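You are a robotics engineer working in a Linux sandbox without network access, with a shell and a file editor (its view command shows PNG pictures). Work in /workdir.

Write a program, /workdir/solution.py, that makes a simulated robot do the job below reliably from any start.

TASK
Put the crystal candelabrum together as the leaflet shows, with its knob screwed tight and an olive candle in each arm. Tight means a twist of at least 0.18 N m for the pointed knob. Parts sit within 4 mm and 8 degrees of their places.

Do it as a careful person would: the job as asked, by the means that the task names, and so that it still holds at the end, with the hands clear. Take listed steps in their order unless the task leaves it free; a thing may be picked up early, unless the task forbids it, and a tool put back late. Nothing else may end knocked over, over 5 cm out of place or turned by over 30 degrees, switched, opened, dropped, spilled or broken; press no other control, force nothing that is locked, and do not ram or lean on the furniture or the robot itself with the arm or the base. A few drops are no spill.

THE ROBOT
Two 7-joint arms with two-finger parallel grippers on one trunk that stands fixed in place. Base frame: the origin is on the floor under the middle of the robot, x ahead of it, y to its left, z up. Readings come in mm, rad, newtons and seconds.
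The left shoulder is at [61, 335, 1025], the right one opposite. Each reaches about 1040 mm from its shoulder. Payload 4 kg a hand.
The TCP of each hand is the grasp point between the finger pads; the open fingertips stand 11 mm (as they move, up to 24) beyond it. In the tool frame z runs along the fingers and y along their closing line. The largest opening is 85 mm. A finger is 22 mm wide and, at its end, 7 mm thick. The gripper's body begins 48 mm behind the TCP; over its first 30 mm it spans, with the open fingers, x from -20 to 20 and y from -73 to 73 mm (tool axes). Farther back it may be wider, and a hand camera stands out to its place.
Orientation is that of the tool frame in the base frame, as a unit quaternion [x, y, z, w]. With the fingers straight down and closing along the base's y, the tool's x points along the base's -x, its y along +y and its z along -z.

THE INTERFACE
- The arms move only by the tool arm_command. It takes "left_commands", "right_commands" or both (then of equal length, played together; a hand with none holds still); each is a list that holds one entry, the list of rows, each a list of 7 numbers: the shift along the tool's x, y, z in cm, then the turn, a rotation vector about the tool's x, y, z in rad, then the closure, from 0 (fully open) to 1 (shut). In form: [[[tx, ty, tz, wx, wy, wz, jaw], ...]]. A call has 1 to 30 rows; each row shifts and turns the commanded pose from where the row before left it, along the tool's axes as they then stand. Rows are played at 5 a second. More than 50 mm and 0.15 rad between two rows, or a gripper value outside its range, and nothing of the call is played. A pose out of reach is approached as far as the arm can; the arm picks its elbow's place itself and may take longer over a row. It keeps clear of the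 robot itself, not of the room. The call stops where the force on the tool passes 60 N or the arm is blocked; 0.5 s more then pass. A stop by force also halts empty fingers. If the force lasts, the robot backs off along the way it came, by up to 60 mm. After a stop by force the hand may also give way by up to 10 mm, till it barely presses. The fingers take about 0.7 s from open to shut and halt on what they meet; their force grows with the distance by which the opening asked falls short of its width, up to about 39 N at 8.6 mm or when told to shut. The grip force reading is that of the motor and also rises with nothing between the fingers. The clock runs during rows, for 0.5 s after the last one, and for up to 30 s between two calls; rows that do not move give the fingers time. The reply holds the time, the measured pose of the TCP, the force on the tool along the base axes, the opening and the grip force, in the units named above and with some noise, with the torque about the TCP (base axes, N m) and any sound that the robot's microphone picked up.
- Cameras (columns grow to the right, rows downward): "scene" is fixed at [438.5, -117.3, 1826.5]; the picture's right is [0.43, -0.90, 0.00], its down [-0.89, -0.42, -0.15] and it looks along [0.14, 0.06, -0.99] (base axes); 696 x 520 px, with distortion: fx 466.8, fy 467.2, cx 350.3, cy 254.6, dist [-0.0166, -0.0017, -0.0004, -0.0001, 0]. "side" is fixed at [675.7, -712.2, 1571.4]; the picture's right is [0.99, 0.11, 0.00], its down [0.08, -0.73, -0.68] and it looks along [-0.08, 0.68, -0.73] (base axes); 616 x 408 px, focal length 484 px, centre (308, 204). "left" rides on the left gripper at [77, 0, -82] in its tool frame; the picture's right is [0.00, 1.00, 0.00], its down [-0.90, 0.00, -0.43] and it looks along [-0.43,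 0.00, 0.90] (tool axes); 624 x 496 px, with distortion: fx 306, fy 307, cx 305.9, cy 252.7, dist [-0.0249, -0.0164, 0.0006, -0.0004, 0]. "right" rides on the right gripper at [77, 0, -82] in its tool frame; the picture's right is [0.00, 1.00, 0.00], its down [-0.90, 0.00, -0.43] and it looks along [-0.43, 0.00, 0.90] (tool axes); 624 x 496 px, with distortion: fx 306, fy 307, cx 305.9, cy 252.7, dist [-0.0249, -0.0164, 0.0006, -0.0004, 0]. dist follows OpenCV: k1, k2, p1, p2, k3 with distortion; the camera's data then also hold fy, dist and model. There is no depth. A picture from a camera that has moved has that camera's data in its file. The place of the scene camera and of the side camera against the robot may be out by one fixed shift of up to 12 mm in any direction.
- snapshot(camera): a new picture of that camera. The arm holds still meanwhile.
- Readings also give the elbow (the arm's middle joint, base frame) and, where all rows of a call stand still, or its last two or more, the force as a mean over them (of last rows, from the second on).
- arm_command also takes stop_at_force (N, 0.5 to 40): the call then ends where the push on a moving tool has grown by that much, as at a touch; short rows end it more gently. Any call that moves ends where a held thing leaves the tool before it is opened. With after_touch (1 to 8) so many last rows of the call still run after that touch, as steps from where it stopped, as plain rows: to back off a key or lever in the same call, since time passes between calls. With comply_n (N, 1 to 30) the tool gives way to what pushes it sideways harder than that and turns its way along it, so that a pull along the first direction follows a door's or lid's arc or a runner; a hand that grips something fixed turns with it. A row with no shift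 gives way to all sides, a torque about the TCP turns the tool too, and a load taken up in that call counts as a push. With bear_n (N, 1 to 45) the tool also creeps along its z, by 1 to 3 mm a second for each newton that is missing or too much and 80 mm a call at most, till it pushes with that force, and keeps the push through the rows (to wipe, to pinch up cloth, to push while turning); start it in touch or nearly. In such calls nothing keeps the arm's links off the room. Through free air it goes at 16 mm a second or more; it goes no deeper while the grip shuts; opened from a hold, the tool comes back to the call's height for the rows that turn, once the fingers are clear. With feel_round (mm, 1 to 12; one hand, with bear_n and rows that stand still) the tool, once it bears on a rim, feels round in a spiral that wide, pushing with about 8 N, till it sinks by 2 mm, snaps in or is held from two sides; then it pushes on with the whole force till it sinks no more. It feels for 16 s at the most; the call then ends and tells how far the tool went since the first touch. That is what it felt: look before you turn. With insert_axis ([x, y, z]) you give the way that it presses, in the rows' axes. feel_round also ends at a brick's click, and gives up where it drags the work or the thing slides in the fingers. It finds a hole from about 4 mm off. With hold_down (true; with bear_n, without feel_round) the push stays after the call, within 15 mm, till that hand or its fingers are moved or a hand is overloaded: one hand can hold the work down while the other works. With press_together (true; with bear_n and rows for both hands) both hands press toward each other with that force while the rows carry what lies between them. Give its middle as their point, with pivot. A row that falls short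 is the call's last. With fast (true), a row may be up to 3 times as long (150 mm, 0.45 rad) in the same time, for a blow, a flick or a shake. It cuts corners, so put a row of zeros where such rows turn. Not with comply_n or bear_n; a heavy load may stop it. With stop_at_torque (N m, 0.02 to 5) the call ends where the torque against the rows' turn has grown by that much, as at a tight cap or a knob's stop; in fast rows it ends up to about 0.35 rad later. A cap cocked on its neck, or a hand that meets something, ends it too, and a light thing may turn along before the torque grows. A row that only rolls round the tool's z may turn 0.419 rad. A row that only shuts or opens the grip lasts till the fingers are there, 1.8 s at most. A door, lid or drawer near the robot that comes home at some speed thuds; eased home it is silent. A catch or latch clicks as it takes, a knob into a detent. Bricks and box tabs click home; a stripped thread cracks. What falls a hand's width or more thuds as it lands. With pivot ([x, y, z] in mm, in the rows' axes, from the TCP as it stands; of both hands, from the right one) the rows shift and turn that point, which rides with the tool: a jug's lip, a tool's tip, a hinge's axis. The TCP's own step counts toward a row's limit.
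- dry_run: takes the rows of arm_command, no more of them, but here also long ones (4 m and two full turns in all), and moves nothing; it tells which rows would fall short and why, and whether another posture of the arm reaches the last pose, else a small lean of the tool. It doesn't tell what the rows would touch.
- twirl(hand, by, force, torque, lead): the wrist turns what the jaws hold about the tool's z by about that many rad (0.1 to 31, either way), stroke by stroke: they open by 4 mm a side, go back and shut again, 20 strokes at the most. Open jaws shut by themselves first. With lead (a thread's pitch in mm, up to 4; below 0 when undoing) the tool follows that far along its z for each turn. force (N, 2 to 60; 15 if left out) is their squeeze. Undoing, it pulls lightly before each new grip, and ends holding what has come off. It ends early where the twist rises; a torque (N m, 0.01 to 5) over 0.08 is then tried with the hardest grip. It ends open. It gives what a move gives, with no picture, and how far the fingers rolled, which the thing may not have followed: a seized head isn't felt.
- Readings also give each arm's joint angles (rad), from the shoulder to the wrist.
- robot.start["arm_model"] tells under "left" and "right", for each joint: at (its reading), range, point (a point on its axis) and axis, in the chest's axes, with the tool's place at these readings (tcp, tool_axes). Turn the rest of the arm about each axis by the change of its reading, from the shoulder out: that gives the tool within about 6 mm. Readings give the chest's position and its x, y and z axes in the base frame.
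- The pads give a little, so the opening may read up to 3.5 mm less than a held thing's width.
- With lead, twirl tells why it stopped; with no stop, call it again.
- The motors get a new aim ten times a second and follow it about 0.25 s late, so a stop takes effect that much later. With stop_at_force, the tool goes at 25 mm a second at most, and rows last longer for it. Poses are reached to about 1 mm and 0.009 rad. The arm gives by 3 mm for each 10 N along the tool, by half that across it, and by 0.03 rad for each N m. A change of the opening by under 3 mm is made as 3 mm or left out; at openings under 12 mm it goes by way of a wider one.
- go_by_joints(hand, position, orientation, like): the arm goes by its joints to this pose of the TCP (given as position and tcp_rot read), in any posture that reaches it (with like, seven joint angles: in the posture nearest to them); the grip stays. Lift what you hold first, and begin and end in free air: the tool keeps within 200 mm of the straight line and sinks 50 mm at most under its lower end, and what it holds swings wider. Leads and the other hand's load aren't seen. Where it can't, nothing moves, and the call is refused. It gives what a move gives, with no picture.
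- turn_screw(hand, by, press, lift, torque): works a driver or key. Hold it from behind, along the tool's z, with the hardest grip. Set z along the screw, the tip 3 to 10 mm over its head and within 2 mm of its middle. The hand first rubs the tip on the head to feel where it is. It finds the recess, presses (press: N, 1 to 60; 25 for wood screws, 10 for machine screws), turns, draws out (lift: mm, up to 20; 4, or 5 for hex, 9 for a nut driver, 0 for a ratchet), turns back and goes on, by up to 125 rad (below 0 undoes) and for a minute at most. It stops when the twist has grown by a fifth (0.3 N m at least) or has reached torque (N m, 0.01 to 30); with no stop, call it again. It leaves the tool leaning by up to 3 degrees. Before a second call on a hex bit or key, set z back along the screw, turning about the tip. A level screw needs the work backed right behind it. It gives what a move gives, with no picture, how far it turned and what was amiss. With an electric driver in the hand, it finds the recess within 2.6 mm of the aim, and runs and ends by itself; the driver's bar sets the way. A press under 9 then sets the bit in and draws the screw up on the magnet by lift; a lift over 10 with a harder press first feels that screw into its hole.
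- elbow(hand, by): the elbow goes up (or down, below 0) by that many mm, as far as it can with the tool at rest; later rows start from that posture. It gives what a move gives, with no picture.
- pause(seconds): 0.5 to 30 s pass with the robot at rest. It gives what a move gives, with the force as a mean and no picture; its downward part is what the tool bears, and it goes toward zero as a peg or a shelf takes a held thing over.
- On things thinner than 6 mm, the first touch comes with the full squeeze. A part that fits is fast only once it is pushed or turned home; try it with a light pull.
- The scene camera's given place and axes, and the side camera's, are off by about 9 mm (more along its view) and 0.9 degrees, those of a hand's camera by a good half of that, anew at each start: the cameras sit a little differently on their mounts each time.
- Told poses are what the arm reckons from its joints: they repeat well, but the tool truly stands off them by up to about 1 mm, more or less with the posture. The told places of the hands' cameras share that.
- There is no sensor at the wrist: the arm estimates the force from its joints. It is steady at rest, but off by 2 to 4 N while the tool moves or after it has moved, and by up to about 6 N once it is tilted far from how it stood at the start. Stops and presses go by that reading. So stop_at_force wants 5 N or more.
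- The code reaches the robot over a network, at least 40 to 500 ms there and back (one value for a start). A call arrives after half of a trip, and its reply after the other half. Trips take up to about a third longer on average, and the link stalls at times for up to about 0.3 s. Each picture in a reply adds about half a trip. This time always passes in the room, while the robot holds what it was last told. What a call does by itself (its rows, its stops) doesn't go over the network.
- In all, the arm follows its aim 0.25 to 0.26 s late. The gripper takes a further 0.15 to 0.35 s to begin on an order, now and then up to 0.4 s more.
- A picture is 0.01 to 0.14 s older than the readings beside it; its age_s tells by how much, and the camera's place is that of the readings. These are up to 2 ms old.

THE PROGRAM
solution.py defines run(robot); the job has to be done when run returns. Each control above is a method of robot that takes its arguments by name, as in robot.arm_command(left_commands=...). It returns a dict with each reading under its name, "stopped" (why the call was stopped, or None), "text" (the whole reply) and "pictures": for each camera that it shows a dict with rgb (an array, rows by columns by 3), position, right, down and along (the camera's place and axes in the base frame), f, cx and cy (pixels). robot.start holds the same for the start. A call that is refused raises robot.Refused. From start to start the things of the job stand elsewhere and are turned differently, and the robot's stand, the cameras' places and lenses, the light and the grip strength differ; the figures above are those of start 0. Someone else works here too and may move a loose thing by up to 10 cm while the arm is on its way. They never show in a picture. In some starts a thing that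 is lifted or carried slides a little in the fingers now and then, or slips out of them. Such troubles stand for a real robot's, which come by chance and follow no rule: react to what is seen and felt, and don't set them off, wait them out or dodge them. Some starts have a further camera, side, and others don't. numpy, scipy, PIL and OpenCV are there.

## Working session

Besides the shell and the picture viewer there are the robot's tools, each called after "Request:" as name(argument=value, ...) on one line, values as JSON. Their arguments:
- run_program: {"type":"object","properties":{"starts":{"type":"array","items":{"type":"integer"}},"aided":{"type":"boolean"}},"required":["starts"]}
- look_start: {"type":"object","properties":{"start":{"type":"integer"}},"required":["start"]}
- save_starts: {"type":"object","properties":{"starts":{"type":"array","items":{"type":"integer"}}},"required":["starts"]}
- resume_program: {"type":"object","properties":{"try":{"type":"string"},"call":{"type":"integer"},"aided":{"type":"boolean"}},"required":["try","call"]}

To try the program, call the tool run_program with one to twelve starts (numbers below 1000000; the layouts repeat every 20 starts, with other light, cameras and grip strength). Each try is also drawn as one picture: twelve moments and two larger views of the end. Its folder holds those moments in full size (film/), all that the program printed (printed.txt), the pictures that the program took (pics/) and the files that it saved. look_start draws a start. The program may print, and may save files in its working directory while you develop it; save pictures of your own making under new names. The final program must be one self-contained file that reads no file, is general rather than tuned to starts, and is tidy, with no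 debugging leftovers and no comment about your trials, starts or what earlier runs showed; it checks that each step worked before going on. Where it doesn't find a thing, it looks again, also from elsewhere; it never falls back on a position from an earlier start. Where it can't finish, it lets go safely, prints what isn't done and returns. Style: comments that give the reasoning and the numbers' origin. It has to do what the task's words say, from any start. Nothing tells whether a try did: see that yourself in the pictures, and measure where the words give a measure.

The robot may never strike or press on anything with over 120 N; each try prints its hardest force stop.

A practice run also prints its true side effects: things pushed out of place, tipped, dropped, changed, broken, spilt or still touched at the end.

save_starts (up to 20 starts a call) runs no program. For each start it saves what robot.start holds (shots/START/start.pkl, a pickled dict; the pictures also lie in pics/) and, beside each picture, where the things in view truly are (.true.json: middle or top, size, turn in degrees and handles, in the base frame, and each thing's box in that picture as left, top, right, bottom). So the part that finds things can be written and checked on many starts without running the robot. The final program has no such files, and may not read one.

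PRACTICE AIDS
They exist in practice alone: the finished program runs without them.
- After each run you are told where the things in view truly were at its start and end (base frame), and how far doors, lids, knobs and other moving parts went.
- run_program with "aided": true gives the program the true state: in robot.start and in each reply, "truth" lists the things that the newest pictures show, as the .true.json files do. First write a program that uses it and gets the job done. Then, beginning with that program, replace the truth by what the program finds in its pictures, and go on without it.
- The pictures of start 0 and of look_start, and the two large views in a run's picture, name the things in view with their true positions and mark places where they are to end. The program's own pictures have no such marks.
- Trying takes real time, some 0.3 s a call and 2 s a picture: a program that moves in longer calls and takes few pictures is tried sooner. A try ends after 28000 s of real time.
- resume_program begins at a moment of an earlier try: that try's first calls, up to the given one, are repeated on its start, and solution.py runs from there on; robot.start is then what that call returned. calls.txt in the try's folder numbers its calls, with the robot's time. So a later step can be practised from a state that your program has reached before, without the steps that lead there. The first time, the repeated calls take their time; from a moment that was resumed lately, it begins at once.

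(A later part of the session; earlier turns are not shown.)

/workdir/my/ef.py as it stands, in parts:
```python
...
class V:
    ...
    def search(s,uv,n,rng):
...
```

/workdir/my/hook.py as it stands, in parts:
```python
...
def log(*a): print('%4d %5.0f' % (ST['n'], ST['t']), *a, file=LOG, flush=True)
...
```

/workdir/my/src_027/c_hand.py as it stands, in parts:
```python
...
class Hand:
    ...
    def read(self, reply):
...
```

```bash
cd /workdir; python3 my/mock.py 5 2>&1 | tail -5 | cut -c1-200; grep -A8 "PLAN.*knob" log.txt | head -30 | cut -c1-160; sed -n 1,105p my/mock.py | cut -c1-220
```

```text
done: the candelabrum is together
"""Kinematic stand-in for the robot, only for finding coding errors. usage: mock.py [seed] [drop:<kind>...]"""
import sys,os; D='/tmp/mock'+(sys.argv[1] if len(sys.argv)>1 else '0'); os.makedirs(D,exist_ok=True); os.chdir(D)
exec(compile(open('/workdir/solution.py').read(),'solution.py','exec'))
rng=np.random.default_rng(int(sys.argv[1]) if len(sys.argv)>1 else 0); DROP=[a[5:].replace('_',' ') for a in sys.argv if a.startswith('drop:')]
Z=745; a_=np.radians(25.35); TOLD=np.eye(4); TOLD[:3,:3]=np.array([[0,1,0],[-np.cos(a_),0,-np.sin(a_)],[-np.sin(a_),0,np.cos(a_)]]).T; TOLD[:3,3]=[77,0,-82]
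BT=pose((605,-10,Z),-90)
W=[[k,pose((x,y,Z),-90)@k.laid] for k,ps in ((LARGE_BEAD,[(670,125)]),(HUB,[(575,125)]),(SMALL_BEAD,[(660,-135)]),(KNOB,[(575,-135)]),(ARM,[(x,304.5) for x in (565,627,689,751)]),(RING,[(x,y) for x in (710,792) for y in 
FIX=[(box((-12.5,12.5),(-12.5,12.5),(0,22))+(*T[:2,3],Z),(170,130,90)) for k,T in W if k.stand]+[(lathe((9,0),(9,4))+T[:3,3],(170,130,90)) for k,T in W if k is RING]
FIX+=[(apply(BT,s),(180,178,172) if i==0 else (170,110,40)) for i,s in enumerate(BASE.solids)]
@cache
def tris(key):
    h=ConvexHull(np.frombuffer(key).reshape(-1,3)); return h.simplices,h.equations[:,:3]
class R:
    class Refused(Exception): pass
    def __init__(s):
        s.T={'left':tool_pose((440,134,1042),0),'right':tool_pose((432,-156,1068),0)}; s.yaw={'left':0.,'right':0.}; s.gap={'left':85.3,'right':85.3}; s.held={}; s.d={'left':0,'right':0}; s.inside=False; s.t=0; s.turned=
        s.m={k:TOLD@step(rng.normal(size=6)*[3,3,5,.4,.4,.4]) for k in s.T}; s.start=s.rep(); s.start['pictures']={k:s.pic(k) for k in s.T}
    def rep(s,stopped=None):
        d={'stopped':stopped,'text':'time','time':s.t,'chest position':[0,0,1025]}
        for k,T in s.T.items():
            sg=1 if k=='left' else -1; el=np.array([61,335*sg,1400.]); az=heading(T[:3,3]-WRIST*T[:3,2]-el); j=180-sg*(s.yaw[k]-az)
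            if abs(j)>178: print('!!! j7',k,j)
            d.update({k+'_position':T[:3,3].round(1).tolist(),k+'_tcp_rot':Rotation.from_matrix(T[:3,:3]).as_quat().round(3).tolist(),k+'_finger_gap':round(s.gap[k],1),k+'_wrist_torque':[0,0,0],k+'_force':[0,0,0],k+'_gri
        return d
    def pic(s,k):
        C=s.T[k]@s.m[k]; Ci=inverse(C); im=np.full((496,624,3),(190,175,150),np.uint8)
        def px(P): q=apply(Ci,P); return (np.clip(q[:,:2]/np.maximum(q[:,2:],1)*306+(306,252),-2000,2000)*16).round().astype(np.int32)
        for x in np.linspace(519,870,5)[:-1]:
            for y in np.linspace(-371,352,9)[:-1]: cv2.fillConvexPoly(im,px(oblong(x+44,y+45,45,46,Z)),(55,62,80),8,4)
        P=[(S,c,False,[]) for S,c in FIX]+[(apply(s.T[k],S),(35,35,35),False,[]) for S in finger_solids(s.gap[k])]
        for kind,T in W:
            for i,S in enumerate(kind.shape.solids):
                L=[apply(T,circle(6.7,71)+(65.6,0,0))] if kind is ARM and i==0 else [apply(T,oblong(0,0,4.45,4.45,22))] if kind is HUB else []
                P.append((apply(T,S),(105,108,50) if kind is CANDLE else (170,110,40),kind.colour==GLASS,L if T[2,2]>.8 else []))
        for S,c,glass,L in sorted(P,key=lambda p:-np.linalg.norm(p[0].mean(0)-C[:3,3])-(1000 if p[0][:,2].max()<Z+19 else 500 if len(p[0])==144 else -40 if p[1]==(105,108,50) else 0)):
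            if glass: continue
            t,n=tris(S.tobytes()); uv=px(S)
            for tt,nn in zip(t,n):
                if nn@(C[:3,3]-S[tt[0]])>0: cv2.fillConvexPoly(im,uv[tt],tuple(float(v) for v in np.array(c)*(.75+.25*nn[2]+.1*nn[0])),8,4)
            for l in L: cv2.fillConvexPoly(im,px(l),(60,30,10),8,4)
        for kind,T in W:
            if kind.colour==GLASS:
                p,t=kind.shape.edges(inverse(T)[:3]@C[:,3]); S=apply(T,kind.shape.corners); o=im.copy(); cv2.fillConvexPoly(o,cv2.convexHull(px(S)),(110,120,140),8,4); [cv2.fillConvexPoly(o,px(S)[tt],tuple(float(v) for v
        g=s.gap[k]/2; tip=fingertip(s.gap[k])
        for sg in (-1,1): cv2.fillConvexPoly(im,px(apply(s.T[k],[[11,sg*(g+a),tip-b] for a,b in ((1.65,3.9),(6.85,3.9),(6.85,38.5),(1.65,38.5))])),(120,120,120),8,4)
        im=np.clip(cv2.GaussianBlur(im,(0,0),.6)+rng.normal(size=im.shape)*1.5,0,255).astype(np.uint8); Ct=s.T[k]@TOLD
        cv2.imwrite('pic_%03d_%s.png'%(ST['n']+1,k),im[...,::-1])
        return dict(rgb=im,position=Ct[:3,3],right=Ct[:3,0],down=Ct[:3,1],along=Ct[:3,2],f=306,cx=306,cy=252)
    def snapshot(s,camera): s.t+=.3; return {'pictures':{camera:s.pic(camera)},'time':s.t,'text':''}
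    def dry_run(s,**kw):
        (key,rows),=kw.items(); k=key.split('_')[0]; T=s.T[k]; assert len(rows[0])<=30
        for r in rows[0]:
            T=T@step([*np.array(r[:3])*10,*np.degrees(r[3:6])])
            if np.linalg.norm(T[:3,3]-WRIST*T[:3,2]-(61,335*(1 if k=='left' else -1),1025))>735: return {'text':'would fall short','stopped':None}
        return {'text':'every row is in reach','stopped':None}
    def floor(s,kind,T):
        if T[2,2]<-.8: T=T@pose((0,0,kind.shape.corners[:,2].max()),roll=180)
        if T[2,2]<.95: return Z-apply(T,kind.shape.corners)[:,2].min()
        seats=[BT@pose((0,0,{LARGE_BEAD:36,HUB:88,SMALL_BEAD:110,KNOB:152}[kind]))] if kind.count==1 else [BT@pose(yaw=y)@pose((21.5,0,90.7)) for y in range(0,360,90)] if kind is ARM else [A@pose((65.6,0,46 if kind is RI
        for S in seats:
            o=apply(inverse(S),T[:3,3]); e=np.hypot(*o[:2])
            if e<12: s.inside=o[2]<kind.travel and (s.inside or e<1.2); return (0 if s.inside else kind.travel)-o[2]
        return Z-T[2,3]
    def arm_command(s,stop_at_force=None,feel_round=None,bear_n=None,insert_axis=None,**kw):
        (key,rows),=kw.items(); k=key.split('_')[0]; assert 0<len(rows[0])<=30; s.t+=.8; d0=s.d[k]
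        for r in rows[0]:
            assert np.linalg.norm(r[:3])<=5 and np.linalg.norm(r[3:6])<=.15 and 0<=r[6]<=1,r
            s.T[k]=shifted(s.T[k],-s.d[k]*UP); s.d[k]=0; y0=tool_angles(s.T[k])[0]; s.T[k]=s.T[k]@step([*np.array(r[:3])*10,*np.degrees(r[3:6])]); s.yaw[k]+=wrap(tool_angles(s.T[k])[0]-y0); s.t+=.2; want=85.3*(1-r[6]); T
            if np.linalg.norm(T[:3,3]-WRIST*T[:3,2]-(61,335*(1 if k=='left' else -1),1025))>733: print('!!! reach',T[:3,3])
            if k in s.held:
                w,G=s.held[k]; w[1]=T@G
                if want>s.gap[k]:
                    del s.held[k]; s.gap[k]=want
                    if w[0] is ARM and w[1][2,2]>.8: w[1]=w[1]@pose(pitch=2)
                    continue
                if w[0].name in DROP and apply(w[1],w[0].shape.corners)[:,2].min()>Z+70:
                    DROP.remove(w[0].name); kind=w[0]; del s.held[k]; s.gap[k]=0
                    for _ in range(999):
                        A=pose((*np.clip(w[1][:2,3]+rng.normal(size=2)*60,(560,-330),(830,310)),Z),rng.uniform(0,360))@kind.rest(rng.integers(1,len(kind.fallen)+1) if kind.fallen else 0); P=apply(A,kind.shape.points)
                        if all(np.linalg.norm(P[:,None,:2]-(S.min(0)+S.max(0))[:2]/2,axis=2).min()>np.ptp(S[:,:2],axis=0).max()*.7+3 for S in [f[0] for f in FIX]+[apply(x[1],x[0].shape.corners) for x in W if x is not w a
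                    w[1]=A; print('DROPPED',kind.name,apply(A,kind.shape.middle),heading(A[:,2])); return s.rep('the held thing left the tool')
                d=s.floor(*w)
                if d>0:
                    s.T[k]=shifted(T,d*UP); w[1]=s.T[k]@G; s.d[k]=d
                    if stop_at_force and 1.2*(d-d0)>stop_at_force: s.d[k]=0; return s.rep('touch')
            elif want<s.gap[k]:
                s.gap[k]=want
                for w,g in [(w,g) for w in W for g in (w[0].grip,*w[0].spare_grips)]:
                    o=apply(inverse(T)@w[1],g.point)
                    if want<g.width and abs(o[0])<16 and abs(o[1])<8 and 0<o[2]<32 and g.endwise==(abs(T[:3,1]@w[1][:3,2])>.7): w[1]=shifted(w[1],-o[1]*T[:3,1]); s.held[k]=(w,inverse(T)@w[1]); s.gap[k]=g.width; break
            else: s.gap[k]=want
            P=apply(T,gripper_points(round(s.gap[k])))
            for shape,A in [(BASE,BT)]+[(x[0].shape,x[1]) for x in W if x is not s.held.get(k,[0])[0]]:
                if P[:,2].min()<Z+270 and np.linalg.norm(A[:2,3]-T[:2,3])<230:
                    Q=P[(P[:,2]<apply(A,shape.corners)[:,2].max())&(np.linalg.norm(P[:,:2]-A[:2,3],axis=1)<135)]
                    if len(Q) and shape.depth(apply(inverse(A),Q)).max()>1.5: print('!!! collision at',T[:3,3],'with',A[:3,3])
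        return s.rep()
    def twirl(s,hand,**kw):
        s.t+=60; s.turned+=1; d=-2*UP*(s.turned<4); s.T[hand]=shifted(s.T[hand],d); s.held.pop(hand,None); s.gap[hand]=34; W[3][1]=shifted(W[3][1],d)
        return s.rep('the twist at the wrist rose to the torque asked for' if s.turned>2 else None)|{'fingers rolled':15. if s.turned<4 else 0.}
run(R())
```

```bash
cd /workdir; grep "MISHAP\|PLAN\|stock" /tmp/mock6/log.txt | cut -c1-150 | head -20; grep -A14 "PLAN.*knob" /tmp/mock5/log.txt | cut -c1-140; python3 my/mock.py 7 drop:ring 2>&1 | tail -4
```

```text
  30    47 stock 4.2s base [605.1  -9.8 746.6] 0.0 off [-0.   1.3  0.2] bal [array([95., 90., 89.]), array([95., 90., 89.])] mat [ 520.1 -369.8] [865.
  31    47 PLAN 0.6s large bead  (0, 0, 27) left from [670. 123. 772.] [201.  40.   0.] to [605. -10. 783.] [202.5  40.    0. ]
  49    78 PLAN 0.4s hub  (0, 0, 12) left from [575. 124. 758.] [179.9  25.    0. ] to [605. -11. 835.] [180.  25.   0.]
  67   110 PLAN 0.5s small bead  (0, 0, 18) right from [ 660. -135.  765.] [-107.1   10.     0. ] to [605. -11. 857.] [-112.5   10.     0. ]
  84   137 PLAN 0.7s knob  (0, 0, 12) right from [ 575. -134.  758.] [-74.4   0.    0. ] to [605.  -8. 899.] [-75.   0.   0.]
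  91   148 MISHAP Mishap: the held thing left the tool
 119   177 stock 3.1s base [605.1  -9.8 746.6] 0.0 off [-0.   1.3  0.2] bal [array([95., 90., 89.]), array([95., 90., 89.])] mat [ 520.1 -369.8] [865.
 120   177 PLAN 0.4s knob  (0, 0, 12) left from [669. 124. 758.] [119.9   0.    0. ] to [605.  -8. 899.] [105.   0.   0.]
 122   180 MISHAP Mishap: the knob is not where it was
 148   206 stock 3.1s base [605.1  -9.8 746.6] 0.0 off [-0.   1.3  0.2] bal [array([95., 90., 89.]), array([95., 90., 89.])] mat [ 520.1 -369.8] [865.
 150   210 PLAN 0.4s knob  (0, 0, 12) left from [669. 122. 758.] [100.6   0.    0. ] to [605.  -8. 899.] [105.   0.   0.]
 155   219 MISHAP Mishap: the fingers closed to 0.0 mm, which is not the knob
 183   247 stock 3.2s base [605.1  -9.8 746.6] 0.0 off [-0.   1.3  0.2] bal [array([95., 90., 89.]), array([95., 90., 89.])] mat [ 520.1 -369.8] [865.
 184   247 PLAN 0.5s knob  (0, 0, 12) right from [ 560. -101.  758.] [-261.    0.    0.] to [605.  -8. 899.] [-255.    0.    0.]
 247   359 MISHAP Mishap: the knob does not go into its place
 277   397 stock 3.2s base [605.1  -9.8 746.6] 0.0 off [-0.   1.3  0.2] bal [array([95., 90., 89.]), array([95., 90., 89.])] mat [ 520.1 -369.8] [865.
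 279   400 PLAN 0.4s knob  (0, 0, 12) right from [ 568. -144.  758.] [-85.8  -0.1   0.1] to [605.  -9. 899.] [-75.   0.   0.]
 281   403 MISHAP Mishap: the knob is not where it was
 307   430 stock 3.1s base [605.1  -9.8 746.6] 0.0 off [-0.   1.3  0.2] bal [array([95., 90., 89.]), array([95., 90., 89.])] mat [ 520.1 -369.8] [865.
 309   433 PLAN 0.5s knob  (0, 0, 12) right from [ 569. -144.  758.] [-86.6   0.    0. ] to [605.  -9. 899.] [-75.   0.   0.]
 108   158 PLAN 0.7s knob  (0, 0, 12) right from [ 575. -134.  759.] [-194.3    0.     0. ] to [605.  -9. 899.] [-195.    0.    0.]
 110   162   pre d [1.  0.5 0. ] [0.8 0.  0. ] s1.40 j7 -35
 114   169   took gap 26.2 grip 0 held [ 0.   0.  -0.1]
 116   172   part d [ 0.2 -0.  -0.3] [-0.   0.3  0.1] s0.75 j7 -46
 116   172   guide d [0.5 0.1 0. ] [605.5  -8.8 746.7] yaw 0.0 s0.86
 119   176   aim True [ 0. -0.  0.] [-0.  -0.  -0.1]
 120   179   lower True [ 0.  -0.  -0.3] F [0 0 0]
 124   183   shows True [-0.3  0.1  0. ] s1.10
 129   369    ! twirl the twist at the wrist rose to the torque asked for []
 130   429    ! twirl the twist at the wrist rose to the torque asked for []
 134   433   shows True [-0.2  1.8  0. ] s0.99
 134   433   tight [605.   -9.9 969.2]
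 136   437 PLAN 0.5s arm  (65.6, 0, 58) left from [566. 249. 788.] [23.3 14.   2.6] to [627.  -9. 837.] [112.5  15.    0. ]
 138   440   pre d [-0.2 -0.4  0. ] [-90.1   2.7   0. ] s1.20 j7 149
 142   447   took gap 19.2 grip 0 held [-0.  0. -0.]
DROPPED ring [ 669.8 -289.1  750.3] 0.0
ring: the held thing left the tool
done: the candelabrum is together
```

Request:
run_program(starts=[97,98,99,100,101,102,103,104,105])

```text
start 97: the program ran to its end; ended at 797 s after 395 calls; force stops 0; side effects: none; picture: runs/030_start97/film.png
truly, at the start (base frame, mm): large crystal bead middle [670.0, 125.0, 771.0], turned -90.0 degrees; small crystal bead middle [660.0, -135.0, 763.0], turned -90.0 degrees; slotted hub middle [575.0, 125.0, 756.0], turned -90.0 degrees; candle arm middle [751.0, 266.0, 781.0], turned -90.0 degrees; candle arm middle [689.0, 266.0, 781.0], turned -90.0 degrees; candle arm middle [627.0, 266.0, 781.0], turned -90.0 degrees; candle arm middle [565.0, 266.0, 781.0], turned -90.0 degrees; crystal drip ring middle [710.0, -220.0, 750.0], turned -90.0 degrees; crystal drip ring middle [710.0, -315.0, 750.0], turned -90.0 degrees; crystal drip ring middle [792.0, -220.0, 750.0], turned -90.0 degrees; crystal drip ring middle [792.0, -315.0, 750.0], turned -90.0 degrees; olive candle middle [560.0, -230.0, 807.0], turned -90.0 degrees; olive candle middle [560.0, -310.0, 807.0], turned -90.0 degrees; olive candle middle [625.0, -230.0, 807.0], turned -90.0 degrees; olive candle middle [625.0, -310.0, 807.0], turned -90.0 degrees; pointed knob middle [575.0, -135.0, 763.0], turned -90.0 degrees
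truly, at the end (base frame, mm): large crystal bead middle [605.0, -11.0, 807.0], turned -90.0 degrees; small crystal bead middle [605.0, -10.0, 873.0], turned -132.0 degrees; slotted hub middle [605.0, -10.0, 844.0], turned -90.0 degrees; candle arm middle [545.0, -10.0, 869.0], turned 180.0 degrees; candle arm middle [606.0, -71.0, 869.0], turned -90.0 degrees; candle arm middle [606.0, 51.0, 869.0], turned 90.0 degrees; candle arm middle [666.0, -10.0, 869.0], turned 0.0 degrees; crystal drip ring middle [605.0, 80.0, 884.0], turned -88.0 degrees; crystal drip ring middle [695.0, -11.0, 884.0], turned -120.0 degrees; crystal drip ring middle [516.0, -9.0, 884.0], turned -86.0 degrees; crystal drip ring middle [606.0, -99.0, 884.0], turned -92.0 degrees; olive candle middle [514.0, -9.0, 945.0], turned -90.0 degrees; olive candle middle [697.0, -10.0, 945.0], turned -91.0 degrees; olive candle middle [606.0, -101.0, 945.0], turned -90.0 degrees; olive candle middle [606.0, 81.0, 945.0], turned -90.0 degrees; pointed knob middle [605.0, -10.0, 909.0], turned -103.0 degrees
knob: the knob is not where it was
done: the candelabrum is together

start 98: the program ran to its end; ended at 995 s after 365 calls; force stops 0; side effects: none; picture: runs/030_start98/film.png
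truly, at the start (base frame, mm): large crystal bead middle [670.0, 125.0, 771.0], turned -90.0 degrees; small crystal bead middle [660.0, -135.0, 763.0], turned -90.0 degrees; slotted hub middle [575.0, 125.0, 756.0], turned -90.0 degrees; candle arm middle [751.0, 266.0, 781.0], turned -90.0 degrees; candle arm middle [689.0, 266.0, 781.0], turned -90.0 degrees; candle arm middle [627.0, 266.0, 781.0], turned -90.0 degrees; candle arm middle [565.0, 266.0, 781.0], turned -90.0 degrees; crystal drip ring middle [710.0, -220.0, 750.0], turned -90.0 degrees; crystal drip ring middle [710.0, -315.0, 750.0], turned -90.0 degrees; crystal drip ring middle [792.0, -220.0, 750.0], turned -90.0 degrees; crystal drip ring middle [792.0, -315.0, 750.0], turned -90.0 degrees; olive candle middle [560.0, -230.0, 807.0], turned -90.0 degrees; olive candle middle [560.0, -310.0, 807.0], turned -90.0 degrees; olive candle middle [625.0, -230.0, 807.0], turned -90.0 degrees; olive candle middle [625.0, -310.0, 807.0], turned -90.0 degrees; pointed knob middle [575.0, -135.0, 763.0], turned -90.0 degrees
truly, at the end (base frame, mm): large crystal bead middle [606.0, -10.0, 807.0], turned -90.0 degrees; small crystal bead middle [605.0, -10.0, 873.0], turned -91.0 degrees; slotted hub middle [606.0, -10.0, 844.0], turned -91.0 degrees; candle arm middle [605.0, -70.0, 869.0], turned -91.0 degrees; candle arm middle [607.0, 51.0, 869.0], turned 89.0 degrees; candle arm middle [545.0, -8.0, 869.0], turned 179.0 degrees; candle arm middle [666.0, -11.0, 869.0], turned -1.0 degrees; crystal drip ring middle [516.0, -7.0, 884.0], turned -92.0 degrees; crystal drip ring middle [694.0, -11.0, 884.0], turned -121.0 degrees; crystal drip ring middle [604.0, -98.0, 884.0], turned 29.0 degrees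; crystal drip ring middle [608.0, 79.0, 884.0], turned -89.0 degrees; olive candle middle [607.0, 82.0, 945.0], turned -91.0 degrees; olive candle middle [697.0, -11.0, 945.0], turned -106.0 degrees; olive candle middle [514.0, -7.0, 945.0], turned -91.0 degrees; olive candle middle [605.0, -101.0, 945.0], turned -91.0 degrees; pointed knob middle [605.0, -10.0, 909.0], turned -126.0 degrees
done: the candelabrum is together

start 99: the program ran to its end; ended at 811 s after 411 calls; force stops 0; side effects: none; picture: runs/030_start99/film.png
truly, at the start (base frame, mm): large crystal bead middle [670.0, 125.0, 771.0], turned -90.0 degrees; small crystal bead middle [660.0, -135.0, 763.0], turned -90.0 degrees; slotted hub middle [575.0, 125.0, 756.0], turned -90.0 degrees; candle arm middle [751.0, 266.0, 781.0], turned -90.0 degrees; candle arm middle [689.0, 266.0, 781.0], turned -90.0 degrees; candle arm middle [627.0, 266.0, 781.0], turned -90.0 degrees; candle arm middle [565.0, 266.0, 781.0], turned -90.0 degrees; crystal drip ring middle [710.0, -220.0, 750.0], turned -90.0 degrees; crystal drip ring middle [710.0, -315.0, 750.0], turned -90.0 degrees; crystal drip ring middle [792.0, -220.0, 750.0], turned -90.0 degrees; crystal drip ring middle [792.0, -315.0, 750.0], turned -90.0 degrees; olive candle middle [560.0, -230.0, 807.0], turned -90.0 degrees; olive candle middle [560.0, -310.0, 807.0], turned -90.0 degrees; olive candle middle [625.0, -230.0, 807.0], turned -90.0 degrees; olive candle middle [625.0, -310.0, 807.0], turned -90.0 degrees; pointed knob middle [575.0, -135.0, 763.0], turned -90.0 degrees
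truly, at the end (base frame, mm): large crystal bead middle [606.0, -10.0, 807.0], turned -90.0 degrees; small crystal bead middle [605.0, -9.0, 873.0], turned -90.0 degrees; slotted hub middle [605.0, -10.0, 844.0], turned -90.0 degrees; candle arm middle [545.0, -9.0, 869.0], turned 180.0 degrees; candle arm middle [605.0, -70.0, 869.0], turned -90.0 degrees; candle arm middle [606.0, 51.0, 869.0], turned 90.0 degrees; candle arm middle [666.0, -10.0, 869.0], turned 0.0 degrees; crystal drip ring middle [606.0, 80.0, 884.0], turned -91.0 degrees; crystal drip ring middle [694.0, -10.0, 884.0], turned -119.0 degrees; crystal drip ring middle [605.0, -98.0, 884.0], turned -90.0 degrees; crystal drip ring middle [517.0, -9.0, 884.0], turned -91.0 degrees; olive candle middle [606.0, -101.0, 945.0], turned -91.0 degrees; olive candle middle [697.0, -10.0, 945.0], turned -92.0 degrees; olive candle middle [514.0, -9.0, 945.0], turned -90.0 degrees; olive candle middle [606.0, 82.0, 945.0], turned -91.0 degrees; pointed knob middle [605.0, -10.0, 909.0], turned -116.0 degrees
arm: stopped in row 5 (left hand): the held thing left the tool; the commanded pose is now the measured one
done: the candelabrum is together

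start 100: the program ran to its end; ended at 837 s after 367 calls; force stops 0; side effects: none; picture: runs/030_start100/film.png
truly, at the start (base frame, mm): large crystal bead middle [670.0, 125.0, 771.0], turned -90.0 degrees; small crystal bead middle [660.0, -135.0, 763.0], turned -90.0 degrees; slotted hub middle [575.0, 125.0, 756.0], turned -90.0 degrees; candle arm middle [751.0, 266.0, 781.0], turned -90.0 degrees; candle arm middle [689.0, 266.0, 781.0], turned -90.0 degrees; candle arm middle [627.0, 266.0, 781.0], turned -90.0 degrees; candle arm middle [565.0, 266.0, 781.0], turned -90.0 degrees; crystal drip ring middle [710.0, -220.0, 750.0], turned -90.0 degrees; crystal drip ring middle [710.0, -315.0, 750.0], turned -90.0 degrees; crystal drip ring middle [792.0, -220.0, 750.0], turned -90.0 degrees; crystal drip ring middle [792.0, -315.0, 750.0], turned -90.0 degrees; olive candle middle [560.0, -230.0, 807.0], turned -90.0 degrees; olive candle middle [560.0, -310.0, 807.0], turned -90.0 degrees; olive candle middle [625.0, -230.0, 807.0], turned -90.0 degrees; olive candle middle [625.0, -310.0, 807.0], turned -90.0 degrees; pointed knob middle [575.0, -135.0, 763.0], turned -90.0 degrees
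truly, at the end (base frame, mm): large crystal bead middle [606.0, -11.0, 807.0], turned -90.0 degrees; small crystal bead middle [605.0, -9.0, 873.0], turned -90.0 degrees; slotted hub middle [606.0, -11.0, 844.0], turned -90.0 degrees; candle arm middle [606.0, -71.0, 869.0], turned -90.0 degrees; candle arm middle [545.0, -11.0, 869.0], turned -180.0 degrees; candle arm middle [606.0, 50.0, 871.0], turned 90.0 degrees; candle arm middle [666.0, -11.0, 869.0], turned 0.0 degrees; crystal drip ring middle [606.0, 79.0, 885.0], turned -90.0 degrees; crystal drip ring middle [695.0, -11.0, 884.0], turned -121.0 degrees; crystal drip ring middle [517.0, -11.0, 884.0], turned -90.0 degrees; crystal drip ring middle [606.0, -99.0, 884.0], turned -96.0 degrees; olive candle middle [697.0, -11.0, 945.0], turned -55.0 degrees; olive candle middle [606.0, 81.0, 946.0], turned -90.0 degrees; olive candle middle [605.0, -102.0, 945.0], turned -90.0 degrees; olive candle middle [514.0, -11.0, 945.0], turned -90.0 degrees; pointed knob middle [605.0, -10.0, 909.0], turned -118.0 degrees
done: the candelabrum is together

start 101: the program ran to its end; ended at 759 s after 366 calls; force stops 0; side effects: none; picture: runs/030_start101/film.png
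truly, at the start (base frame, mm): large crystal bead middle [670.0, 125.0, 771.0], turned -90.0 degrees; small crystal bead middle [660.0, -135.0, 763.0], turned -90.0 degrees; slotted hub middle [575.0, 125.0, 756.0], turned -90.0 degrees; candle arm middle [751.0, 266.0, 781.0], turned -90.0 degrees; candle arm middle [689.0, 266.0, 781.0], turned -90.0 degrees; candle arm middle [627.0, 266.0, 781.0], turned -90.0 degrees; candle arm middle [565.0, 266.0, 781.0], turned -90.0 degrees; crystal drip ring middle [710.0, -220.0, 750.0], turned -90.0 degrees; crystal drip ring middle [710.0, -315.0, 750.0], turned -90.0 degrees; crystal drip ring middle [792.0, -220.0, 750.0], turned -90.0 degrees; crystal drip ring middle [792.0, -315.0, 750.0], turned -90.0 degrees; olive candle middle [560.0, -230.0, 807.0], turned -90.0 degrees; olive candle middle [560.0, -310.0, 807.0], turned -90.0 degrees; olive candle middle [625.0, -230.0, 807.0], turned -90.0 degrees; olive candle middle [625.0, -310.0, 807.0], turned -90.0 degrees; pointed knob middle [575.0, -135.0, 763.0], turned -90.0 degrees
truly, at the end (base frame, mm): large crystal bead middle [606.0, -10.0, 807.0], turned -90.0 degrees; small crystal bead middle [605.0, -9.0, 873.0], turned -90.0 degrees; slotted hub middle [605.0, -9.0, 844.0], turned -91.0 degrees; candle arm middle [605.0, -70.0, 869.0], turned -90.0 degrees; candle arm middle [544.0, -9.0, 869.0], turned 179.0 degrees; candle arm middle [606.0, 51.0, 869.0], turned 89.0 degrees; candle arm middle [666.0, -10.0, 869.0], turned -1.0 degrees; crystal drip ring middle [606.0, 80.0, 884.0], turned -90.0 degrees; crystal drip ring middle [694.0, -10.0, 884.0], turned -121.0 degrees; crystal drip ring middle [516.0, -8.0, 884.0], turned -89.0 degrees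; crystal drip ring middle [605.0, -97.0, 884.0], turned -61.0 degrees; olive candle middle [514.0, -9.0, 945.0], turned -91.0 degrees; olive candle middle [696.0, -11.0, 945.0], turned -91.0 degrees; olive candle middle [605.0, -101.0, 945.0], turned -91.0 degrees; olive candle middle [606.0, 82.0, 945.0], turned -90.0 degrees; pointed knob middle [605.0, -10.0, 909.0], turned -121.0 degrees
done: the candelabrum is together

start 102: the program ran to its end; ended at 767 s after 364 calls; force stops 0; side effects: none; picture: runs/030_start102/film.png
truly, at the start (base frame, mm): large crystal bead middle [670.0, 125.0, 771.0], turned -90.0 degrees; small crystal bead middle [660.0, -135.0, 763.0], turned -90.0 degrees; slotted hub middle [575.0, 125.0, 756.0], turned -90.0 degrees; candle arm middle [751.0, 266.0, 781.0], turned -90.0 degrees; candle arm middle [689.0, 266.0, 781.0], turned -90.0 degrees; candle arm middle [627.0, 266.0, 781.0], turned -90.0 degrees; candle arm middle [565.0, 266.0, 781.0], turned -90.0 degrees; crystal drip ring middle [710.0, -220.0, 750.0], turned -90.0 degrees; crystal drip ring middle [710.0, -315.0, 750.0], turned -90.0 degrees; crystal drip ring middle [792.0, -220.0, 750.0], turned -90.0 degrees; crystal drip ring middle [792.0, -315.0, 750.0], turned -90.0 degrees; olive candle middle [560.0, -230.0, 807.0], turned -90.0 degrees; olive candle middle [560.0, -310.0, 807.0], turned -90.0 degrees; olive candle middle [625.0, -230.0, 807.0], turned -90.0 degrees; olive candle middle [625.0, -310.0, 807.0], turned -90.0 degrees; pointed knob middle [575.0, -135.0, 763.0], turned -90.0 degrees
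truly, at the end (base frame, mm): large crystal bead middle [605.0, -10.0, 807.0], turned -90.0 degrees; small crystal bead middle [605.0, -10.0, 873.0], turned -94.0 degrees; slotted hub middle [606.0, -10.0, 844.0], turned -90.0 degrees; candle arm middle [606.0, -70.0, 869.0], turned -90.0 degrees; candle arm middle [606.0, 51.0, 869.0], turned 90.0 degrees; candle arm middle [545.0, -10.0, 869.0], turned 180.0 degrees; candle arm middle [666.0, -10.0, 869.0], turned 0.0 degrees; crystal drip ring middle [695.0, -10.0, 884.0], turned -86.0 degrees; crystal drip ring middle [606.0, 79.0, 884.0], turned -90.0 degrees; crystal drip ring middle [606.0, -99.0, 884.0], turned -86.0 degrees; crystal drip ring middle [517.0, -10.0, 884.0], turned -148.0 degrees; olive candle middle [606.0, -101.0, 945.0], turned -91.0 degrees; olive candle middle [606.0, 82.0, 945.0], turned -92.0 degrees; olive candle middle [697.0, -10.0, 945.0], turned -76.0 degrees; olive candle middle [514.0, -9.0, 945.0], turned -90.0 degrees; pointed knob middle [605.0, -10.0, 909.0], turned -119.0 degrees
done: the candelabrum is together

start 103: the program ran to its end; ended at 823 s after 410 calls; force stops 0; side effects: none; picture: runs/030_start103/film.png
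truly, at the start (base frame, mm): large crystal bead middle [670.0, 125.0, 771.0], turned -90.0 degrees; small crystal bead middle [660.0, -135.0, 763.0], turned -90.0 degrees; slotted hub middle [575.0, 125.0, 756.0], turned -90.0 degrees; candle arm middle [751.0, 266.0, 781.0], turned -90.0 degrees; candle arm middle [689.0, 266.0, 781.0], turned -90.0 degrees; candle arm middle [627.0, 266.0, 781.0], turned -90.0 degrees; candle arm middle [565.0, 266.0, 781.0], turned -90.0 degrees; crystal drip ring middle [710.0, -220.0, 750.0], turned -90.0 degrees; crystal drip ring middle [710.0, -315.0, 750.0], turned -90.0 degrees; crystal drip ring middle [792.0, -220.0, 750.0], turned -90.0 degrees; crystal drip ring middle [792.0, -315.0, 750.0], turned -90.0 degrees; olive candle middle [560.0, -230.0, 807.0], turned -90.0 degrees; olive candle middle [560.0, -310.0, 807.0], turned -90.0 degrees; olive candle middle [625.0, -230.0, 807.0], turned -90.0 degrees; olive candle middle [625.0, -310.0, 807.0], turned -90.0 degrees; pointed knob middle [575.0, -135.0, 763.0], turned -90.0 degrees
truly, at the end (base frame, mm): large crystal bead middle [605.0, -11.0, 807.0], turned -91.0 degrees; small crystal bead middle [606.0, -10.0, 873.0], turned -91.0 degrees; slotted hub middle [606.0, -10.0, 844.0], turned -90.0 degrees; candle arm middle [545.0, -10.0, 869.0], turned -180.0 degrees; candle arm middle [606.0, 51.0, 869.0], turned 90.0 degrees; candle arm middle [606.0, -71.0, 869.0], turned -90.0 degrees; candle arm middle [666.0, -10.0, 869.0], turned 0.0 degrees; crystal drip ring middle [606.0, 80.0, 884.0], turned -88.0 degrees; crystal drip ring middle [695.0, -10.0, 884.0], turned -120.0 degrees; crystal drip ring middle [517.0, -10.0, 884.0], turned -92.0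 degrees; crystal drip ring middle [607.0, -99.0, 884.0], turned -91.0 degrees; olive candle middle [606.0, 82.0, 945.0], turned -90.0 degrees; olive candle middle [697.0, -10.0, 945.0], turned -90.0 degrees; olive candle middle [606.0, -101.0, 945.0], turned -90.0 degrees; olive candle middle [515.0, -10.0, 945.0], turned -92.0 degrees; pointed knob middle [605.0, -10.0, 909.0], turned -124.0 degrees
knob: the knob is not where it was
done: the candelabrum is together

start 104: the program ran to its end; ended at 885 s after 362 calls; force stops 0; side effects: none; picture: runs/030_start104/film.png
truly, at the start (base frame, mm): large crystal bead middle [670.0, 125.0, 771.0], turned -90.0 degrees; small crystal bead middle [660.0, -135.0, 763.0], turned -90.0 degrees; slotted hub middle [575.0, 125.0, 756.0], turned -90.0 degrees; candle arm middle [751.0, 266.0, 781.0], turned -90.0 degrees; candle arm middle [689.0, 266.0, 781.0], turned -90.0 degrees; candle arm middle [627.0, 266.0, 781.0], turned -90.0 degrees; candle arm middle [565.0, 266.0, 781.0], turned -90.0 degrees; crystal drip ring middle [710.0, -220.0, 750.0], turned -90.0 degrees; crystal drip ring middle [710.0, -315.0, 750.0], turned -90.0 degrees; crystal drip ring middle [792.0, -220.0, 750.0], turned -90.0 degrees; crystal drip ring middle [792.0, -315.0, 750.0], turned -90.0 degrees; olive candle middle [560.0, -230.0, 807.0], turned -90.0 degrees; olive candle middle [560.0, -310.0, 807.0], turned -90.0 degrees; olive candle middle [625.0, -230.0, 807.0], turned -90.0 degrees; olive candle middle [625.0, -310.0, 807.0], turned -90.0 degrees; pointed knob middle [575.0, -135.0, 763.0], turned -90.0 degrees
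truly, at the end (base frame, mm): large crystal bead middle [606.0, -10.0, 807.0], turned -90.0 degrees; small crystal bead middle [606.0, -9.0, 873.0], turned -91.0 degrees; slotted hub middle [605.0, -9.0, 844.0], turned -90.0 degrees; candle arm middle [545.0, -9.0, 869.0], turned 180.0 degrees; candle arm middle [605.0, -70.0, 869.0], turned -90.0 degrees; candle arm middle [606.0, 51.0, 869.0], turned 90.0 degrees; candle arm middle [666.0, -9.0, 869.0], turned 0.0 degrees; crystal drip ring middle [606.0, 80.0, 884.0], turned -29.0 degrees; crystal drip ring middle [695.0, -9.0, 884.0], turned -122.0 degrees; crystal drip ring middle [606.0, -99.0, 884.0], turned -86.0 degrees; crystal drip ring middle [516.0, -9.0, 884.0], turned -2.0 degrees; olive candle middle [605.0, -101.0, 945.0], turned -91.0 degrees; olive candle middle [697.0, -9.0, 945.0], turned -106.0 degrees; olive candle middle [514.0, -8.0, 945.0], turned -90.0 degrees; olive candle middle [606.0, 82.0, 945.0], turned -89.0 degrees; pointed knob middle [605.0, -10.0, 909.0], turned -142.0 degrees
done: the candelabrum is together

start 105: the program ran to its end; ended at 807 s after 412 calls; force stops 0; side effects: none; picture: runs/030_start105/film.png
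truly, at the start (base frame, mm): large crystal bead middle [670.0, 125.0, 771.0], turned -90.0 degrees; small crystal bead middle [660.0, -135.0, 763.0], turned -90.0 degrees; slotted hub middle [575.0, 125.0, 756.0], turned -90.0 degrees; candle arm middle [751.0, 266.0, 781.0], turned -90.0 degrees; candle arm middle [689.0, 266.0, 781.0], turned -90.0 degrees; candle arm middle [627.0, 266.0, 781.0], turned -90.0 degrees; candle arm middle [565.0, 266.0, 781.0], turned -90.0 degrees; crystal drip ring middle [710.0, -220.0, 750.0], turned -90.0 degrees; crystal drip ring middle [710.0, -315.0, 750.0], turned -90.0 degrees; crystal drip ring middle [792.0, -220.0, 750.0], turned -90.0 degrees; crystal drip ring middle [792.0, -315.0, 750.0], turned -90.0 degrees; olive candle middle [560.0, -230.0, 807.0], turned -90.0 degrees; olive candle middle [560.0, -310.0, 807.0], turned -90.0 degrees; olive candle middle [625.0, -230.0, 807.0], turned -90.0 degrees; olive candle middle [625.0, -310.0, 807.0], turned -90.0 degrees; pointed knob middle [575.0, -135.0, 763.0], turned -90.0 degrees
truly, at the end (base frame, mm): large crystal bead middle [606.0, -9.0, 807.0], turned -90.0 degrees; small crystal bead middle [606.0, -9.0, 873.0], turned -91.0 degrees; slotted hub middle [606.0, -10.0, 844.0], turned -90.0 degrees; candle arm middle [545.0, -9.0, 869.0], turned 179.0 degrees; candle arm middle [605.0, -70.0, 869.0], turned -90.0 degrees; candle arm middle [607.0, 51.0, 869.0], turned 89.0 degrees; candle arm middle [666.0, -10.0, 869.0], turned 0.0 degrees; crystal drip ring middle [607.0, 80.0, 884.0], turned -94.0 degrees; crystal drip ring middle [696.0, -10.0, 884.0], turned -85.0 degrees; crystal drip ring middle [517.0, -8.0, 884.0], turned -91.0 degrees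; crystal drip ring middle [605.0, -98.0, 884.0], turned -91.0 degrees; olive candle middle [607.0, 82.0, 945.0], turned -90.0 degrees; olive candle middle [697.0, -10.0, 945.0], turned -93.0 degrees; olive candle middle [514.0, -8.0, 945.0], turned -94.0 degrees; olive candle middle [605.0, -101.0, 945.0], turned -91.0 degrees; pointed knob middle [605.0, -10.0, 909.0], turned -131.0 degrees
done: the candelabrum is together
```

```bash
cd /workdir; awk '/PLAN.*arm/{f=1} /PLAN.*ring/{f=0} f' runs/030_start100/log.txt | grep -v "NO PLAN" | cut -c1-150 | grep -A22 "to \[60[456]\. *1[0-9]\."; echo; for d in runs/030_* runs/024_* runs/026_*; do echo -n "$d: "; grep -B1 "is_in True" $d/log.txt | grep lower | sed 's/.*lower [A-Za-z]* \[//; s/\] F.*//' | awk '{printf "%s ", $3}'; echo; done
```

```text
 171   493 PLAN 0.1s arm  (65.6, 0, 58) left from [627. 252. 786.] [202.5   6.   -2.5] to [605.  12. 835.] [22.5  5.   0. ]
 173   497   pre d [-0.2 -0.1  0. ] [-89.4   2.7   0. ] s1.09 j7 -34
 177   506   took gap 19.6 grip 38.5 held [-0.   0.   0.4]
 180   514   part d [-0.1 -0.4  0.2] [-0.1 -0.3 -0.2] s0.73 j7 123
 180   514   guide d [ 0.3 -0.6  0. ] [605.5  -9.6 832.5] yaw 0.2 s0.63
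 180   514    toward [0.6 0.8 0. ]
 186   523   aim True [ 0.3  0.8 -0.3] [-0.2  0.   0.3]
 187   525   lower True [-0.4 -1.1 12.4] F [-0.6  0.8 -0.2]
 188   527     lean True [ 0.2 -1.  10.1] F [-0.2  1.3 -0.2] gap 19.6
 189   527   is_in True ratio 0.99
 193   532   shows True [1.4 1.1 0. ] s0.95
 194   532 PLAN 0.1s arm  (65.6, 0, 58) left from [689. 252. 786.] [157.6   9.   -2.5] to [584. -10. 835.] [67.7 10.   0. ]
 196   537   pre d [-0.3 -0.1  0. ] [-89.2   2.7   0. ] s1.17 j7 13
 200   545   took gap 19.2 grip 38.9 held [0.4 0.  0.3]
 202   551   part d [0.4 0.1 0.3] [-0.1 -0.  -0.3] s0.51 j7 71
 202   551   guide d [0.4 0.  0. ] [605.9  -9.6 832.5] yaw 0.1 s0.59
 202   551    toward [ 0.6 -0.8  0. ]
 208   559   aim True [-0.6  0.8 -0.2] [ 0.1  0.1 -0.1]
 209   561   lower True [-0.7  1.8 20.3] F [-1.6 -0.9  1.9]
 210   562     lean False [ 0.3 -0.4 17.9] F [-2.8  2.   0.7] gap 19.2
 211   564     lean False [ 0.4 -0.5 14.7] F [ 1.3  0.1 -0.8] gap 19.2
 212   567   lower True [ 0.1 -0.4  0. ] F [-0.6  0.1  2.2]
 213   567   is_in True ratio 1.01

runs/030_start100: 1. 1.4 0. 
runs/030_start101: -0.2 0.1 0.7 -1.3 
runs/030_start102: -0.5 -0.7 -0. 0.4 
runs/030_start103: 0.2 -0.4 -0.3 -0.2 
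runs/030_start104: 0.4 1.6 0.9 0.9 
runs/030_start105: -2.6 0.3 0.3 -0.1 
runs/030_start97: -0.7 0.4 1. 0.6 
runs/030_start98: -1.1 0.3 0.3 0.1 
runs/030_start99: 0.4 -0.1 -0.1 -1. 
runs/024_start60: -0.9 0.4 0. 0.5 
runs/024_start61: 1.7 0.2 -0.1 1.8 
runs/024_start62: -1.1 -1.2 -0.9 -0.5 
runs/024_start63: 0.9 1.1 1.2 1.3 
runs/024_start64: -0.3 0.6 0.5 0.3 
runs/024_start65: 0.9 -0.9 -0.2 -1.2 
runs/024_start66: 0.2 0.3 1.3 0.7 
runs/024_start67: -0.3 -0.5 -0.4 0.4 
runs/024_start68: 0.6 1.3 1.2 0.3 
runs/024_start69: 
runs/024_start70: -0.9 -0.2 0.7 0.9 
runs/024_start71: -0.2 -0.9 0.3 -0.5 
runs/026_start80: 0.1 0.7 0.2 -2.2 
runs/026_start81: 1.8 0.6 2. 0.5 
runs/026_start82: 1.3 1.9 1.1 
runs/026_start83: 0.8 1.2 1.1 0.6 
runs/026_start84: -0. 1.8 0.9 -1.7 
runs/026_start85: -0.5 -0.1 -0.4 5.5 
runs/026_start86: -0.1 -0.9 -0.5 2.2 
runs/026_start87: 0.9 -0.2 0.9 0.5 
runs/026_start88: 0.7 0.6 0.6 2. 
```

```bash
cd /workdir; cat > my/t71.py <<'EOF'
import glob, re
for d in sorted(glob.glob('runs/02[456]_*') + glob.glob('runs/030_*')):
    try: L = open(d + '/log.txt').read().split('\n')
    except Exception: continue
    kind = None
    for i, l in enumerate(L):
        if 'PLAN' in l and 'NO PLAN' not in l: kind = l.split()[4]
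        if 'toward' in l:
            seq = []
            for m in L[i + 1:]:
                w = m.split()
                if len(w) < 3 or w[2] not in ('aim', 'lower', 'lean', 'is_in', 'withdraw'): break
                if w[2] in ('lower', 'lean', 'withdraw'): seq.append('%s%s %s' % (w[2][:2], '!' if w[3] == 'True' else '', re.search(r'\[(.*?)\]', m).group(1).split()[2]))
                else: seq.append(w[2] + ' ' + w[3])
            first = [s for s in seq if s.startswith('lo')]
            mouth = 19.3 if kind == 'arm' else 22
            last = [s for s in seq if s[:2] in ('lo', 'le')]
            if first and (float(first[0].split()[1]) < mouth - 4 or float(last[-1].split()[1]) > 2.6): print(d[5:], kind, ' | '.join(seq))
EOF
python3 my/t71.py
```

```text
024_start61 arm aim True | lo! 21.4 | le 19.3 | le 18.3 | lo! 14. | wi! 33.
024_start61 arm aim True | lo! 22.1 | le 19.4 | le 18.3 | lo! 14.4 | wi! 33.6
024_start68 candle aim True | lo 10. | le 3.5 | lo! -0.6
024_start70 arm aim True | lo! 12.1 | le 7.2 | lo! 0.7 | is_in True
026_start82 arm aim True | lo! 9.1 | le! 8.4 | is_in True
026_start84 arm aim True | lo! 24.2 | le 22.8 | le 21.2 | wi! 24.7
026_start85 arm aim True | lo! 12.5 | le 9. | lo! -0.5 | is_in True
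026_start85 arm aim True | lo! 17.4 | le 17.3 | le 16.7 | le 16.5 | le 16.5 | le 13.3 | lo! 6.6 | lo! 6.1 | lo! 5.5 | is_in True
026_start86 arm aim True | lo! 11.2 | le 7.1 | lo! -0.5 | is_in True
030_start100 arm aim True | lo! 12.4 | le! 10.1 | is_in True
030_start102 arm aim True | lo! 10.2 | le 6.4 | lo! -0.7 | is_in True
030_start105 arm aim True | lo! 22.1 | le 22. | le 21.3 | le 21.2 | le 20.9 | le! 19.9 | wi! 28.4
030_start105 arm aim True | lo! 22.1 | le 21.7 | le 21.7 | le 22.1 | le 21.7 | le 21.8 | wi! 22.7
030_start105 arm aim True | lo! 19. | le 19.2 | le 19.1 | le 19.3 | le 19. | le 19.1 | wi! 22.7
030_start99 candle aim True | lo 10. | le 3.3 | lo! -0.
```

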